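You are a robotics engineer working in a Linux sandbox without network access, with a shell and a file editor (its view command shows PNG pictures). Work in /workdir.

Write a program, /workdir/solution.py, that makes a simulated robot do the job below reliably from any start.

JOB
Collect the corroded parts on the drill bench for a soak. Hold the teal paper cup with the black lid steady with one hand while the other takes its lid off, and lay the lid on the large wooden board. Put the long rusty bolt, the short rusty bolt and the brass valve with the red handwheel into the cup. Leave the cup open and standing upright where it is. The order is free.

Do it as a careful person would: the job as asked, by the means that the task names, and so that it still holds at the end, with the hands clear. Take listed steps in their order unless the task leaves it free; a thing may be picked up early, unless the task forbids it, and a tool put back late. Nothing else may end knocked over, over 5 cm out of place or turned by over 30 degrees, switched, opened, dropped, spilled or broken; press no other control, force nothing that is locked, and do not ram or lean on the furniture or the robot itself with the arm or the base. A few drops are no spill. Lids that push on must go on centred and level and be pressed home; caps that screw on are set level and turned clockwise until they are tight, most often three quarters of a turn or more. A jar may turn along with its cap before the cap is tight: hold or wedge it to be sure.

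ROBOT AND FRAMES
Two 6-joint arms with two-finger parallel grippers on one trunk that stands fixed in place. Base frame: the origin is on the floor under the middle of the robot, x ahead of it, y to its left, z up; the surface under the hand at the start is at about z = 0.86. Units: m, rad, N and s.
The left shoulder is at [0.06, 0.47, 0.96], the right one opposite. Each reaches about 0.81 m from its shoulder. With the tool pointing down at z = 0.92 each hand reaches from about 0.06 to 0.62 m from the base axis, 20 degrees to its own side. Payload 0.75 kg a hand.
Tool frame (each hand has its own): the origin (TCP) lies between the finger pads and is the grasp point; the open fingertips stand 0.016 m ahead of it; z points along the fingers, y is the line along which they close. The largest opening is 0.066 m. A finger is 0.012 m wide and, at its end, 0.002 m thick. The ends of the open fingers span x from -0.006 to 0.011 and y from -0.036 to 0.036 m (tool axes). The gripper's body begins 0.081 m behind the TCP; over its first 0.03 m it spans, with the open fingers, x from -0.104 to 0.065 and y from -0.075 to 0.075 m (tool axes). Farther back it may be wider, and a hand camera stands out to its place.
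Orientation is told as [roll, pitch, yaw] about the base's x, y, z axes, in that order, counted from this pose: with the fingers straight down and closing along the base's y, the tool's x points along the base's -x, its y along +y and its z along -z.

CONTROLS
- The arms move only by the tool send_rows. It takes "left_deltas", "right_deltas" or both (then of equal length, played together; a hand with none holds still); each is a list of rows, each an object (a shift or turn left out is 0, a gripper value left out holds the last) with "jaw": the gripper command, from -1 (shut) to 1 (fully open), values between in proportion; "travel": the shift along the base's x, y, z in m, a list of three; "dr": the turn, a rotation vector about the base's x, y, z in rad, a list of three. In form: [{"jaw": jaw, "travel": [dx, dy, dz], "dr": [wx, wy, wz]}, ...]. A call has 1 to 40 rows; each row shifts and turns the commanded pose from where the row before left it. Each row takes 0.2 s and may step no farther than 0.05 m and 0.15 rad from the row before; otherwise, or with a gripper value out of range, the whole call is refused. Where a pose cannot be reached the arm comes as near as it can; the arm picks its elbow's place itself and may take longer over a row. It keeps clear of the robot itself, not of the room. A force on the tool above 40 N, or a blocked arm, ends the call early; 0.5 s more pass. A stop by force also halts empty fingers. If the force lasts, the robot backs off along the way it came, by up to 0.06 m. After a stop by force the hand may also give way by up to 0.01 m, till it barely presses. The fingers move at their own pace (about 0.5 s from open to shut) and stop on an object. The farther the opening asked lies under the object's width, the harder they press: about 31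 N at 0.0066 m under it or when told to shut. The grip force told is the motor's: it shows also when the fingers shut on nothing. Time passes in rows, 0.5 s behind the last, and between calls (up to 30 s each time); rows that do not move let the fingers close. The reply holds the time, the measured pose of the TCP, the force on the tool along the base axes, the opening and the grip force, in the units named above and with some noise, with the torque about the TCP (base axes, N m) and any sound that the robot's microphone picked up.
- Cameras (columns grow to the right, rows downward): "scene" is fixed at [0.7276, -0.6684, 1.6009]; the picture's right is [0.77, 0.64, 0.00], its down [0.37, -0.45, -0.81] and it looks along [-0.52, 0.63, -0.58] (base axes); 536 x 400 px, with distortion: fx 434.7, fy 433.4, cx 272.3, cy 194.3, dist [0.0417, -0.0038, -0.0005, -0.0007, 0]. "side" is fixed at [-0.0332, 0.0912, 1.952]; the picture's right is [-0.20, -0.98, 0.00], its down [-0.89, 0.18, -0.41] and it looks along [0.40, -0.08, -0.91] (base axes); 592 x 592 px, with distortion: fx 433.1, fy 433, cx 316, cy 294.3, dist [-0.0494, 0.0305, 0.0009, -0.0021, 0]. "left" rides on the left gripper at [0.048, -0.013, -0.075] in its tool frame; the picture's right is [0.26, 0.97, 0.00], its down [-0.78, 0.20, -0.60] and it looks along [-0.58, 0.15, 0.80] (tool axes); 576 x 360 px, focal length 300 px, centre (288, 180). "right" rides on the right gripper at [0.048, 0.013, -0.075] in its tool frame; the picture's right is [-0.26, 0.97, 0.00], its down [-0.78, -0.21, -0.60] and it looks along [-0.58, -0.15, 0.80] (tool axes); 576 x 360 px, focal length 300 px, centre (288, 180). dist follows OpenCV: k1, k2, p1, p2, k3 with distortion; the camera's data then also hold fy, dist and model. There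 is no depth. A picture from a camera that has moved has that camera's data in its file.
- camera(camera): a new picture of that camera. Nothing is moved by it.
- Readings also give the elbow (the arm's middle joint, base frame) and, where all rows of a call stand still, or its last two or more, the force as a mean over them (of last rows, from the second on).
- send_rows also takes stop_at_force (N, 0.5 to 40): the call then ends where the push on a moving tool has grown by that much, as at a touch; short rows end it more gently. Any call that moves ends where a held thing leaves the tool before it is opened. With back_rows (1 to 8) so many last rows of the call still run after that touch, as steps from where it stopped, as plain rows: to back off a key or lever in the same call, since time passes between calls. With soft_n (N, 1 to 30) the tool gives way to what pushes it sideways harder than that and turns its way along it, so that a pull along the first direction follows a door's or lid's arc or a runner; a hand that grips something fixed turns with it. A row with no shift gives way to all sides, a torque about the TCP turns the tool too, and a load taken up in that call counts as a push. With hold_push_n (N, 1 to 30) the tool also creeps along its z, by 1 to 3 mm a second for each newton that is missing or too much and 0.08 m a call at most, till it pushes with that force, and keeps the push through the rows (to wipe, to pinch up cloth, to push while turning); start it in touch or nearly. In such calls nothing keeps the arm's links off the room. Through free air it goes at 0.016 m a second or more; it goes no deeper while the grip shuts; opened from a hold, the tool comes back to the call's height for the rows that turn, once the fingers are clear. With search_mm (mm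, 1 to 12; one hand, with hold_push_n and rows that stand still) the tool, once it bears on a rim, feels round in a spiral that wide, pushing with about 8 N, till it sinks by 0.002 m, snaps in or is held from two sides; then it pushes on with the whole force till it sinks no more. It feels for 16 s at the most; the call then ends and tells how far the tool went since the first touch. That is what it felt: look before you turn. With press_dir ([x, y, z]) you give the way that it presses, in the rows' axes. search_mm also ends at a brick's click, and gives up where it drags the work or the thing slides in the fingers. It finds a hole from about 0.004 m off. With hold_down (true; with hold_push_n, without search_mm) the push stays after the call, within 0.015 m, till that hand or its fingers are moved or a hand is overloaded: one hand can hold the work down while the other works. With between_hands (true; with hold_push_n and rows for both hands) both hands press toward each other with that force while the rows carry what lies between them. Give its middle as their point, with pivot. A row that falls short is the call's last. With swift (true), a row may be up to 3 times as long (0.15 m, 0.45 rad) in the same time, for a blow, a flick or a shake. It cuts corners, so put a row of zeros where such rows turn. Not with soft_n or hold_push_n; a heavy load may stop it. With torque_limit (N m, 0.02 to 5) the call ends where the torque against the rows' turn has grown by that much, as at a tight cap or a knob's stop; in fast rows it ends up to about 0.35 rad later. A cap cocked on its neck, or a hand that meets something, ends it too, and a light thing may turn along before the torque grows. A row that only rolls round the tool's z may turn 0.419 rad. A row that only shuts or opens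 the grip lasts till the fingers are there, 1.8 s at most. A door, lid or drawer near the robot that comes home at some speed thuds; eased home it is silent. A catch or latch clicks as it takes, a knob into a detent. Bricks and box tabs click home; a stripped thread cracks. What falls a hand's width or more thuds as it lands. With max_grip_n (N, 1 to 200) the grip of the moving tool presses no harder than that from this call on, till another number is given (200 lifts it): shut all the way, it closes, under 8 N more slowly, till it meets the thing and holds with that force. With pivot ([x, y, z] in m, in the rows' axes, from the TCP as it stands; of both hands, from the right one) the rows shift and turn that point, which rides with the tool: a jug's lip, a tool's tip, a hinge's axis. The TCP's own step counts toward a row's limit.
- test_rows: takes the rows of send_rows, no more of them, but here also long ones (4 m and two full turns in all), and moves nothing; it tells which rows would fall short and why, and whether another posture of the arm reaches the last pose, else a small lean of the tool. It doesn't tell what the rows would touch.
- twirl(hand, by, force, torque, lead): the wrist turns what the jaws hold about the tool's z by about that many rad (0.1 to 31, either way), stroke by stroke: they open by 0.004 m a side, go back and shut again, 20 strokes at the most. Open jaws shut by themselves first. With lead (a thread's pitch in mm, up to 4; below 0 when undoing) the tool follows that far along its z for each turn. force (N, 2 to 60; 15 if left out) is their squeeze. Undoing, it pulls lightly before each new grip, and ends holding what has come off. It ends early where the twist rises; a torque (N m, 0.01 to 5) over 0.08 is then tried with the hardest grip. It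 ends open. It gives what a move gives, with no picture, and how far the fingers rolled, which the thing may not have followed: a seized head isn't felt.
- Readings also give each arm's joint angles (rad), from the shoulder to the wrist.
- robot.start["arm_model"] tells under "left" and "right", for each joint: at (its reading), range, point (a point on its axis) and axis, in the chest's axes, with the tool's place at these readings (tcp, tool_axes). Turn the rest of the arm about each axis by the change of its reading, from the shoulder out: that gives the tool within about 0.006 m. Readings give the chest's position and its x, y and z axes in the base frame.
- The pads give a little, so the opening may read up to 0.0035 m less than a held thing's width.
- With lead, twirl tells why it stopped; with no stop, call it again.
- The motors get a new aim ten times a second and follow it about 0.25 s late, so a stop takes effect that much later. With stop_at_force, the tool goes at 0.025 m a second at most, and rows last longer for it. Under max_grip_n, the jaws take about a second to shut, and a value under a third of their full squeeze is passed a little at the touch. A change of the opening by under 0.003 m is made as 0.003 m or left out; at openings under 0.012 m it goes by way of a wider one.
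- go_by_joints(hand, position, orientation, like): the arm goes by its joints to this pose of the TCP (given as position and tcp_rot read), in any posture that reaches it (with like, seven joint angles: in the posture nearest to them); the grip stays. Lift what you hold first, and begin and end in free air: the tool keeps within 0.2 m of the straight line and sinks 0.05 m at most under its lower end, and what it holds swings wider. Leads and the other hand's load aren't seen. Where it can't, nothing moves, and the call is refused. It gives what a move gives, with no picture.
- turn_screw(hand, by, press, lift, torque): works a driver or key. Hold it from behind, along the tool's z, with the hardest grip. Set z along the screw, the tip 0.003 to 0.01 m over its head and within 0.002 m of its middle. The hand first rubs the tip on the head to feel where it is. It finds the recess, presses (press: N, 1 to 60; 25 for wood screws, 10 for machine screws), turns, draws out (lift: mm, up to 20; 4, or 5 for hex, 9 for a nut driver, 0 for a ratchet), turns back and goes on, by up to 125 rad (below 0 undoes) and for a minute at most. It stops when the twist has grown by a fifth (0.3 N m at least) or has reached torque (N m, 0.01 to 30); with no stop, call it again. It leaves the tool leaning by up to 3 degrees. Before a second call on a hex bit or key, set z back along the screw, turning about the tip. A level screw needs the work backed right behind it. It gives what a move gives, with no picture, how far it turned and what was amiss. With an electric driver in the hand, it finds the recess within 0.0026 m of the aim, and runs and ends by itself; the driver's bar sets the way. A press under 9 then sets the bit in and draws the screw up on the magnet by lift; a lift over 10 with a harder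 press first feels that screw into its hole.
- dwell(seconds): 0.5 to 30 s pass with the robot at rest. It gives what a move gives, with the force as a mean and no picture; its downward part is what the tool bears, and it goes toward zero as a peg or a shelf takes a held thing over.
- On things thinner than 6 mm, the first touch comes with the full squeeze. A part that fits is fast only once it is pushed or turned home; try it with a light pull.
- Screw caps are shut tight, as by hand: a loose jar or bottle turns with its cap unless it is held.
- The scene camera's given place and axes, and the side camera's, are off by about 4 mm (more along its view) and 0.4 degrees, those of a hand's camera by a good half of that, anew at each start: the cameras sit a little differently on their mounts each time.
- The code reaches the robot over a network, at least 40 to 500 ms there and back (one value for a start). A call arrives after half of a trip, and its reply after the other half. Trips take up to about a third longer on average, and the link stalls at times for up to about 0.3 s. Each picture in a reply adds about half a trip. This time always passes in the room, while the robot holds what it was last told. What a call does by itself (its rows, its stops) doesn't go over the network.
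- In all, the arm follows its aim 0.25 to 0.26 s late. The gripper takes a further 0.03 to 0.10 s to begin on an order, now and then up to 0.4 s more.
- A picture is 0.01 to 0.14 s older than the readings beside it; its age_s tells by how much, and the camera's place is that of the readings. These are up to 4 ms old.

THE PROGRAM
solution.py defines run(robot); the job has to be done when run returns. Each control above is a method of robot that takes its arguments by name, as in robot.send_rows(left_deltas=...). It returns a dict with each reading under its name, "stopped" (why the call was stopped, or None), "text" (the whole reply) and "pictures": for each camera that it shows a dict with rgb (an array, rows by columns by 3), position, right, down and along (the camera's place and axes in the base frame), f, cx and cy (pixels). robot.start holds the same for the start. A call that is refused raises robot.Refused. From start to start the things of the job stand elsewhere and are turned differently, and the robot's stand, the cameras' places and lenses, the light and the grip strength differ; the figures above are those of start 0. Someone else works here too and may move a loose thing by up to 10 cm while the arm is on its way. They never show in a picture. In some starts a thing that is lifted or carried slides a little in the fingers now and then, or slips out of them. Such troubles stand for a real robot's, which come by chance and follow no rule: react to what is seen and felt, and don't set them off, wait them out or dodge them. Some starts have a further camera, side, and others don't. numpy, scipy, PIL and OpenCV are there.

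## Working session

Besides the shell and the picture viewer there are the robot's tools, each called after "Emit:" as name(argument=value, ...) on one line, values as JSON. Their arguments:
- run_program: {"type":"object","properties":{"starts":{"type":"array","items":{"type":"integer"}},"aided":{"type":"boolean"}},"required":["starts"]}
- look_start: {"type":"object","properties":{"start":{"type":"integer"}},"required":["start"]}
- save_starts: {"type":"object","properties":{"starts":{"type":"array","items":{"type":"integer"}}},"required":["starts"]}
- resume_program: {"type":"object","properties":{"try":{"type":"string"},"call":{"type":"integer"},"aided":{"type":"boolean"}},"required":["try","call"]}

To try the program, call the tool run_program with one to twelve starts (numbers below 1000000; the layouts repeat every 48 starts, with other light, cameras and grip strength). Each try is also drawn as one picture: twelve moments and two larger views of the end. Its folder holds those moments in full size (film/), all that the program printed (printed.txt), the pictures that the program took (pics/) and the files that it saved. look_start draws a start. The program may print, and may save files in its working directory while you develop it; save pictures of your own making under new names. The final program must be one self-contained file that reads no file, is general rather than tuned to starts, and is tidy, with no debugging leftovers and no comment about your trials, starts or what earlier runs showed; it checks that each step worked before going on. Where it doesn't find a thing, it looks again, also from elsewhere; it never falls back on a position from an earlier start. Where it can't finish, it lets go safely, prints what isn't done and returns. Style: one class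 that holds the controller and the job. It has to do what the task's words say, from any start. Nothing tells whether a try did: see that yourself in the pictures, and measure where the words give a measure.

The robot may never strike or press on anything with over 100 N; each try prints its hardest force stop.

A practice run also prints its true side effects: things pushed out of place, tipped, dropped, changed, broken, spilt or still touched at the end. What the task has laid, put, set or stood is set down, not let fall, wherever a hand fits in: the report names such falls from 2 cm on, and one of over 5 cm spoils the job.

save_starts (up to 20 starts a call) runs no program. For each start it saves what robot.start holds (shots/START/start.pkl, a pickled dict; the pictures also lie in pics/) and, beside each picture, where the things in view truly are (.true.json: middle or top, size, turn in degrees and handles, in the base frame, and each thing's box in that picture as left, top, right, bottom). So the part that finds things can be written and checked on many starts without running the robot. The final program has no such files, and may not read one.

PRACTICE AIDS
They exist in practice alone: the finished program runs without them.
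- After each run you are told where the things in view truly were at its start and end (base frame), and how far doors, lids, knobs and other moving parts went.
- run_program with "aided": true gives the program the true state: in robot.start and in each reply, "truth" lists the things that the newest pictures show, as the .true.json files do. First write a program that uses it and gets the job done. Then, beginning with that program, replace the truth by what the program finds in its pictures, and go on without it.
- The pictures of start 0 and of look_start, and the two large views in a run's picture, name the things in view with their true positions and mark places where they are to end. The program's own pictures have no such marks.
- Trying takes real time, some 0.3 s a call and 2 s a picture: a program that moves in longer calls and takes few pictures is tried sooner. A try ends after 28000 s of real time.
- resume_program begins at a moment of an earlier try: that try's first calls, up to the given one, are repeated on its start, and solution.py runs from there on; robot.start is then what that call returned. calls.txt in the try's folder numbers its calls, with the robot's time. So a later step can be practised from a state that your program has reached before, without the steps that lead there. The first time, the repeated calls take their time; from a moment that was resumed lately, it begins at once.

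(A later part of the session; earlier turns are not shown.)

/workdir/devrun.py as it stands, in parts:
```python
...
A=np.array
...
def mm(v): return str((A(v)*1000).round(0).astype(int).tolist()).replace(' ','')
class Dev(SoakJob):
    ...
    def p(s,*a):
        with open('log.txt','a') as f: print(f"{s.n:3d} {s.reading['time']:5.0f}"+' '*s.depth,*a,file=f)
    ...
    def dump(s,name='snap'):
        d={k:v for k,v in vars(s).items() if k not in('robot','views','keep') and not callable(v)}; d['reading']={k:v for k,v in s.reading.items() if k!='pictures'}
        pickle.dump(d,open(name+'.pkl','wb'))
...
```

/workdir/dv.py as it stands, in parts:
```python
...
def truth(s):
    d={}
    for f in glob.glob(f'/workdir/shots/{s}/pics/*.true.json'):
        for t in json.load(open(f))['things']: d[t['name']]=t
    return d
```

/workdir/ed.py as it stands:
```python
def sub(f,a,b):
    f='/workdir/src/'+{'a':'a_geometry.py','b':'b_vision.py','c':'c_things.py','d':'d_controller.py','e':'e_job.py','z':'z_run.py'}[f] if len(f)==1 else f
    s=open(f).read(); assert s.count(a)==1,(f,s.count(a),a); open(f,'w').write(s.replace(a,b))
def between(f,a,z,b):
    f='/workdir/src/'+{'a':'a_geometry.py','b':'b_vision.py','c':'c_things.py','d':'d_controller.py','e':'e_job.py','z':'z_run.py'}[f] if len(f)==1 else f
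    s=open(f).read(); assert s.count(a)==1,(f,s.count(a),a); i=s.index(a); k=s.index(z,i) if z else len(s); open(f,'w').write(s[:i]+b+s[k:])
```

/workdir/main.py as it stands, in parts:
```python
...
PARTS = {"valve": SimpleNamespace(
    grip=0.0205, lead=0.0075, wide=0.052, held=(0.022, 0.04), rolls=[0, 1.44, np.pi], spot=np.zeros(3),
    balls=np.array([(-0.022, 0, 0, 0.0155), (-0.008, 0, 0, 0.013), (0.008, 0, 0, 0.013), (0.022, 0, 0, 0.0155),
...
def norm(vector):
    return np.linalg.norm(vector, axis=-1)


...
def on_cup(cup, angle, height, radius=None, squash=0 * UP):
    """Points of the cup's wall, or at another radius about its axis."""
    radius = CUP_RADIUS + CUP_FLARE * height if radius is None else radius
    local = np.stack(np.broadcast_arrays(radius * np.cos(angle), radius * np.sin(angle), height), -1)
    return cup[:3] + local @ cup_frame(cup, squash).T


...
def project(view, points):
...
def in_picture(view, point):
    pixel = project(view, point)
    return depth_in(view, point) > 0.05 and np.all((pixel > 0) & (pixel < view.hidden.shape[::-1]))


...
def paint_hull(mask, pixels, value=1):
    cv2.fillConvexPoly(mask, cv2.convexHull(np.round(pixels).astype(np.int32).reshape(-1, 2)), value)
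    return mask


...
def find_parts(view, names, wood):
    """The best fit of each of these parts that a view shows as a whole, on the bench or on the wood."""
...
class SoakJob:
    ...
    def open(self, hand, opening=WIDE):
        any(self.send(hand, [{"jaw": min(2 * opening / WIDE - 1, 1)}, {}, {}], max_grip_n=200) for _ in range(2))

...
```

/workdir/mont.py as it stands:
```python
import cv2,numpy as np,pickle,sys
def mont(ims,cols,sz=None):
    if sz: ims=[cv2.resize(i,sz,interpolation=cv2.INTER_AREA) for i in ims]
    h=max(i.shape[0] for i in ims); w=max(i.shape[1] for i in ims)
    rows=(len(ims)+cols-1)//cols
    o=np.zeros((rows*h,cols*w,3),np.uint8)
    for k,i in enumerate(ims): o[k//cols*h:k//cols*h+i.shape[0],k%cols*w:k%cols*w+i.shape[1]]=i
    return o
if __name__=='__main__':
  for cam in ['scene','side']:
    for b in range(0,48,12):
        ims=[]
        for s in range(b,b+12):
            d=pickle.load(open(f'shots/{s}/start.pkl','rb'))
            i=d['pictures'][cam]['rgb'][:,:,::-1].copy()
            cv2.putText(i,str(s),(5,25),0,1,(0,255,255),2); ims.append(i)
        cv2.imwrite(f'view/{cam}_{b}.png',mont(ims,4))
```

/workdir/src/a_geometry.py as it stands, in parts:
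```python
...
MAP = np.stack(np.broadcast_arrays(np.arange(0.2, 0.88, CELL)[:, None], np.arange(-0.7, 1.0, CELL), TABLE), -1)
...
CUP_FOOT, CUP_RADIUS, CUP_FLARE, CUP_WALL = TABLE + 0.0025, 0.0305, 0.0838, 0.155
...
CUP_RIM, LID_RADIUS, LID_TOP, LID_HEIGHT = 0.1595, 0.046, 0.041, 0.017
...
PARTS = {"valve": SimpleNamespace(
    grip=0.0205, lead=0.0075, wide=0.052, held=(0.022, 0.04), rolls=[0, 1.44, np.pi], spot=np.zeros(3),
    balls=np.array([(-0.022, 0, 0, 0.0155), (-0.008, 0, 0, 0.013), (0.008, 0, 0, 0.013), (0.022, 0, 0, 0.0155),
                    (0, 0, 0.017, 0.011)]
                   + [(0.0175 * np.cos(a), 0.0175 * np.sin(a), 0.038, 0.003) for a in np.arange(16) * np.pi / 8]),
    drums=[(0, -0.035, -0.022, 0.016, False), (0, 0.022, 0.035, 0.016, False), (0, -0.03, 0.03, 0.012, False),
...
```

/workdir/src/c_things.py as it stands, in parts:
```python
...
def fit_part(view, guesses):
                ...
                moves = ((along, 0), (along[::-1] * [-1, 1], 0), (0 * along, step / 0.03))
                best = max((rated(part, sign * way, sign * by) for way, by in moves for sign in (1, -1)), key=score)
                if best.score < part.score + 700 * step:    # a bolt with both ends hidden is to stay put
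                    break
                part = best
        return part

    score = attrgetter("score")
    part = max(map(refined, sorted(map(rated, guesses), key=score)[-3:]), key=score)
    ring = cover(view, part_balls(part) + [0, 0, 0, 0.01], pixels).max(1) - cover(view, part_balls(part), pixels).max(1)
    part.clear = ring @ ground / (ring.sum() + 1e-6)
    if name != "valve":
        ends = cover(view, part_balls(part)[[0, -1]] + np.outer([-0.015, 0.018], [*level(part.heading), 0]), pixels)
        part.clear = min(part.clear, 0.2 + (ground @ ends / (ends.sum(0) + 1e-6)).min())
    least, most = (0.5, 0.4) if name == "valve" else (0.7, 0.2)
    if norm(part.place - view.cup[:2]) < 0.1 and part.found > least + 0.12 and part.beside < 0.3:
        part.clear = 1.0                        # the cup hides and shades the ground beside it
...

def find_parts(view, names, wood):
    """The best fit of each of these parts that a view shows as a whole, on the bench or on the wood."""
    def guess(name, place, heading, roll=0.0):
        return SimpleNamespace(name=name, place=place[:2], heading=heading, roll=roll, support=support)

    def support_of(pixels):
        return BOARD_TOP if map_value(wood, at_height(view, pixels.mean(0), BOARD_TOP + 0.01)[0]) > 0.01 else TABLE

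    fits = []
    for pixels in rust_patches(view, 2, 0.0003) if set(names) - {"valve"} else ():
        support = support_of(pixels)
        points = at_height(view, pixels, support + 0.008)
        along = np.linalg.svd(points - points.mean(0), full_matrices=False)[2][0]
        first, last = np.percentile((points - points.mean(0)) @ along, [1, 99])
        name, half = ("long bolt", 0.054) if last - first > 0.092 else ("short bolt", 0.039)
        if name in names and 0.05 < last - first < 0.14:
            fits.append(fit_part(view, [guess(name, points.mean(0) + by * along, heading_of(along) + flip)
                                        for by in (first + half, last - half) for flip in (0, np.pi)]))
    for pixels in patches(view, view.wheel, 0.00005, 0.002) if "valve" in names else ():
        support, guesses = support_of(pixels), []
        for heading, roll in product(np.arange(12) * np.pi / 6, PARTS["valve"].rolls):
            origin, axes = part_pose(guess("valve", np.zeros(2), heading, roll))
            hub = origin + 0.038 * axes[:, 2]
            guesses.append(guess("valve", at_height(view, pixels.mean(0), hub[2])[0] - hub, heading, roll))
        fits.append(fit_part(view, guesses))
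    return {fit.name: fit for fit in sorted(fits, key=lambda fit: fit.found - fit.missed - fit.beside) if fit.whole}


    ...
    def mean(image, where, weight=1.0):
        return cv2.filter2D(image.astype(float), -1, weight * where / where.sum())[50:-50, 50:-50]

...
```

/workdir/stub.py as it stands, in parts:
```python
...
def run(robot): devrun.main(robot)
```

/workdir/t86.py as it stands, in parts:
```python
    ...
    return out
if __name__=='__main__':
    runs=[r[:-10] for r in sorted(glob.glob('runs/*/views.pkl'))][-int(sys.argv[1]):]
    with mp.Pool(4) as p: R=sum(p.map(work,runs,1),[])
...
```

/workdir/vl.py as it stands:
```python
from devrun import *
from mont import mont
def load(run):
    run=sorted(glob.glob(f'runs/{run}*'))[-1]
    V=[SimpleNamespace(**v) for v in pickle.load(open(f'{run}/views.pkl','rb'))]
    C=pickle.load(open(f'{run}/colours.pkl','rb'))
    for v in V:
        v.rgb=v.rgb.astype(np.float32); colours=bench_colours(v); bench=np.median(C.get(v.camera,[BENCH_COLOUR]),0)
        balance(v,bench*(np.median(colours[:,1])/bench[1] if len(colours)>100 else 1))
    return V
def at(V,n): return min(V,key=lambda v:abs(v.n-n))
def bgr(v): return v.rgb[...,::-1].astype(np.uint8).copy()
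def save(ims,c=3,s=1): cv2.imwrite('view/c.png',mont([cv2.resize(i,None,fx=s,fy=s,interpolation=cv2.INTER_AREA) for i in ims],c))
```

```bash
cd /workdir && python - <<'E'
from ed import *
sub('a','''    grip=0.0205, lead=0.0075, wide=0.052, held=(0.022, 0.04), rolls=[0, 1.44, np.pi], spot=np.zeros(3),''','''    grip=0.0205, lead=0.0075, wide=0.052, held=(0.022, 0.04), rolls=[0, 1.05, 1.44, np.pi], spot=np.zeros(3),''')
E
cat > t87.py <<'E'
from vl import *
import sys, inspect, multiprocessing as mp, devrun
cv2.setNumThreads(1)
src=open('src/c_things.py').read()
def variant(old,new):
    g=dict(vars(devrun)); assert old in src; exec(src.replace(old,new),g); return g['find_parts']
OLD='sorted(map(rated, guesses), key=score)[-3:]'
VAR=[variant(OLD,OLD),variant(OLD,'sorted(map(rated, guesses), key=score)[-8:]'),variant('np.arange(12) * np.pi / 6, PARTS["valve"].rolls','np.arange(24) * np.pi / 12, PARTS["valve"].rolls')]
def work(run):
    out=[]
    try: V=load(run[5:])
    except Exception as e: return out
    for v in V:
        t=v.truth.get('valve')
        if v.camera!='right' or not hasattr(v,'noticed') or not t or t['centre'][2]>0.93 : continue
        cup,h,old=v.noticed
        if norm(A(t['centre'][:2])-cup[:2])<0.04: continue
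        if not in_picture(v,A(t['centre'])): continue
        w=SimpleNamespace(**{**vars(v),'hidden':v.hidden.copy(),'edge':0.27,'cup':cup})
        paint_hull(w.hidden,project(w,on_cup(cup,np.arange(12)[:,None]*np.pi/6,np.array([0,h]),np.array([CUP_RADIUS,LID_RADIUS])+.008)))
        res=[];ts=[]
        for F in VAR:
            t0=time.process_time()
            f=F(w,['valve'],np.full(MAP.shape[:2],1. if t['centre'][2]>.905 else -1.)).get('valve'); ts.append(time.process_time()-t0)
            res.append(None if f is None else (round(f.roll,2),round(1000*norm(f.place-t['centre'][:2])),round((np.degrees(f.heading)-t['yaw']+90)%180-90)))
        out.append((run,v.n,round(norm(v.place-t['centre']),2),t['tilt'],res,ts))
    return out
if __name__=='__main__':
    runs=[r[:-10] for r in sorted(glob.glob('runs/*/views.pkl'))][-int(sys.argv[1]):]
    with mp.Pool(2) as p: R=sum(p.map(work,runs,1),[])
    pickle.dump(R,open('rolls2.pkl','wb'))
    for tilt in(0,1):
        S=[r for r in R if (r[3]>10)==tilt]
        print(tilt,len(S),[(sum(r[4][k] is None for r in S),sum(r[4][k] is not None and (abs(r[4][k][2])>8 or (r[4][k][0]>0)!=tilt) for r in S),round(np.mean([r[5][k] for r in S]),2)) for k in range(len(VAR))])
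E
time timeout 570 python t87.py 70
```

```text
0 304 [(98, 0, np.float64(0.48)), (97, 0, np.float64(1.15)), (98, 0, np.float64(0.57))]
1 43 [(21, 0, np.float64(0.44)), (21, 0, np.float64(1.09)), (21, 0, np.float64(0.5))]
real	6m48.287s
user	13m3.846s
sys	0m2.827s
```

```bash
cd /workdir && python - <<'E'
import pickle,collections
R=pickle.load(open('rolls2.pkl','rb'))
for lo,hi in((0,.13),(.13,.22),(.22,.36),(.36,.45),(.45,2)):
    S=[r for r in R if lo<=r[2]<hi and r[3]<10]
    print(lo,hi,len(S),sum(r[4][0] is None for r in S))
print([(r[0][5:],r[1],float(r[2])) for r in R if .22<=r[2]<.36 and r[3]<10 and r[4][0] is None])
E
sed -i 's/^SWING=.*/SWING=(226,228,233,235)/' devrun.py; python -c "import devrun"; cat stub.py; cmp stub.py solution.py
```

```text
0 0.13 39 9
0.13 0.22 124 22
0.22 0.36 131 57
0.36 0.45 10 10
0.45 2 0 0
[('057_start140', 59, 0.33), ('057_start140', 140, 0.28), ('057_start142', 138, 0.29), ('057_start143', 53, 0.35), ('057_start143', 145, 0.22), ('058_start117', 54, 0.32), ('058_start117', 106, 0.3), ('058_start118', 51, 0.28), ('058_start118', 54, 0.32), ('058_start119', 61, 0.33), ('058_start119', 119, 0.29), ('058_start125', 61, 0.34), ('058_start125', 141, 0.28), ('061_start127', 117, 0.28), ('061_start129', 47, 0.31), ('061_start129', 54, 0.32), ('061_start129', 117, 0.31), ('061_start130', 138, 0.25), ('061_start134', 52, 0.35), ('061_start136', 48, 0.33), ('061_start137', 60, 0.31), ('061_start137', 120, 0.28), ('061_start138', 56, 0.3), ('061_start138', 59, 0.29), ('061_start138', 163, 0.29), ('061_start138', 190, 0.29), ('061_start139', 56, 0.31), ('064_start136', 48, 0.33), ('064_start138', 56, 0.3), ('064_start138', 59, 0.29), ('066_start144', 49, 0.35), ('066_start144', 115, 0.28), ('066_start149', 61, 0.32), ('066_start149', 122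, 0.28), ('066_start150', 137, 0.29), ('066_start151', 57, 0.34), ('066_start155', 52, 0.32), ('066_start155', 55, 0.34), ('071_start145', 60, 0.32), ('071_start150', 138, 0.29), ('071_start150', 167, 0.3), ('071_start152', 60, 0.32), ('071_start152', 63, 0.32), ('071_start155', 52, 0.32), ('071_start155', 55, 0.34), ('071_start155', 118, 0.28), ('072_start158', 49, 0.3), ('072_start161', 44, 0.33), ('072_start161', 63, 0.28), ('072_start161', 83, 0.35), ('072_start161', 87, 0.25), ('072_start161', 130, 0.29), ('072_start161', 207, 0.3), ('072_start165', 57, 0.32), ('072_start167', 59, 0.32), ('072_start167', 120, 0.32), ('074_start1040', 168, 0.29)]
import sys; sys.path.insert(0,'/workdir')
import devrun
def run(robot): devrun.main(robot)
```

```bash
cd /workdir && cat > t88.py <<'E'
from vl import *
import devrun
L=[('061_start129',54),('061_start129',117),('061_start130',138),('058_start119',119),('066_start150',137),('071_start150',138),('071_start155',118),('072_start161',130),('072_start167',120),('074_start1040',168),('057_start142',138),('058_start125',141)]
fits=[]
orig=devrun.fit_part
def fp(v,g):
    f=orig(v,g); fits.append(f); return f
devrun.fit_part=fp
ims=[]
for run,n in L:
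    V=load(run); v=[v for v in V if v.n==n and v.camera=='right'][0]; t=v.truth['valve']; cup,h,old=v.noticed
    w=SimpleNamespace(**{**vars(v),'hidden':v.hidden.copy(),'edge':0.27,'cup':cup})
    paint_hull(w.hidden,project(w,on_cup(cup,np.arange(12)[:,None]*np.pi/6,np.array([0,h]),np.array([CUP_RADIUS,LID_RADIUS])+.008)))
    fits.clear(); find_parts(w,['valve'],np.full(MAP.shape[:2],1. if t['centre'][2]>.905 else -1.))
    print(run,n,t['centre'],[(mm(f.place-t['centre'][:2]),f.roll,*np.round([f.found,f.missed,f.beside,f.clear],2).tolist()) for f in fits])
    im=bgr(v); im[w.hidden>0]//=2; p=project(v,A(t['centre'])); cv2.circle(im,tuple(int(x) for x in p),45,(0,255,0),1); ims.append(im)
save(ims,3,0.8)
E
python t88.py
```

```text
061_start129 54 [0.407, -0.168, 0.888] [('[-5,-3]', 0, 0.56, 0.05, 0.12, 0.47)]
061_start129 117 [0.407, -0.168, 0.888] [('[-62,27]', 1.44, 0.0, 0.0, 2.93, 0.13)]
061_start130 138 [0.383, -0.363, 0.888] [('[7,-2]', 0, 0.92, 0.04, 0.58, 0.64)]
058_start119 119 [0.424, -0.193, 0.888] [('[-15,10]', 3.141592653589793, 0.38, 0.06, 0.11, 0.27)]
066_start150 137 [0.554, -0.187, 0.888] [('[-11,1]', 1.05, 0.05, 0.0, 0.05, 0.19)]
071_start150 138 [0.554, -0.187, 0.888] [('[-10,3]', 1.05, 0.07, 0.02, 0.04, 0.18)]
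071_start155 118 [0.548, -0.14, 0.888] []
072_start161 130 [0.411, -0.089, 0.888] []
072_start167 120 [0.424, -0.193, 0.888] [('[-7,-14]', 1.44, 0.51, 0.08, 0.18, 0.44)]
074_start1040 168 [0.35, -0.172, 0.888] [('[-7,14]', 3.141592653589793, 0.28, 0.07, 0.21, 0.23)]
057_start142 138 [0.364, -0.307, 0.888] []
058_start125 141 [0.393, -0.197, 0.888] []
```

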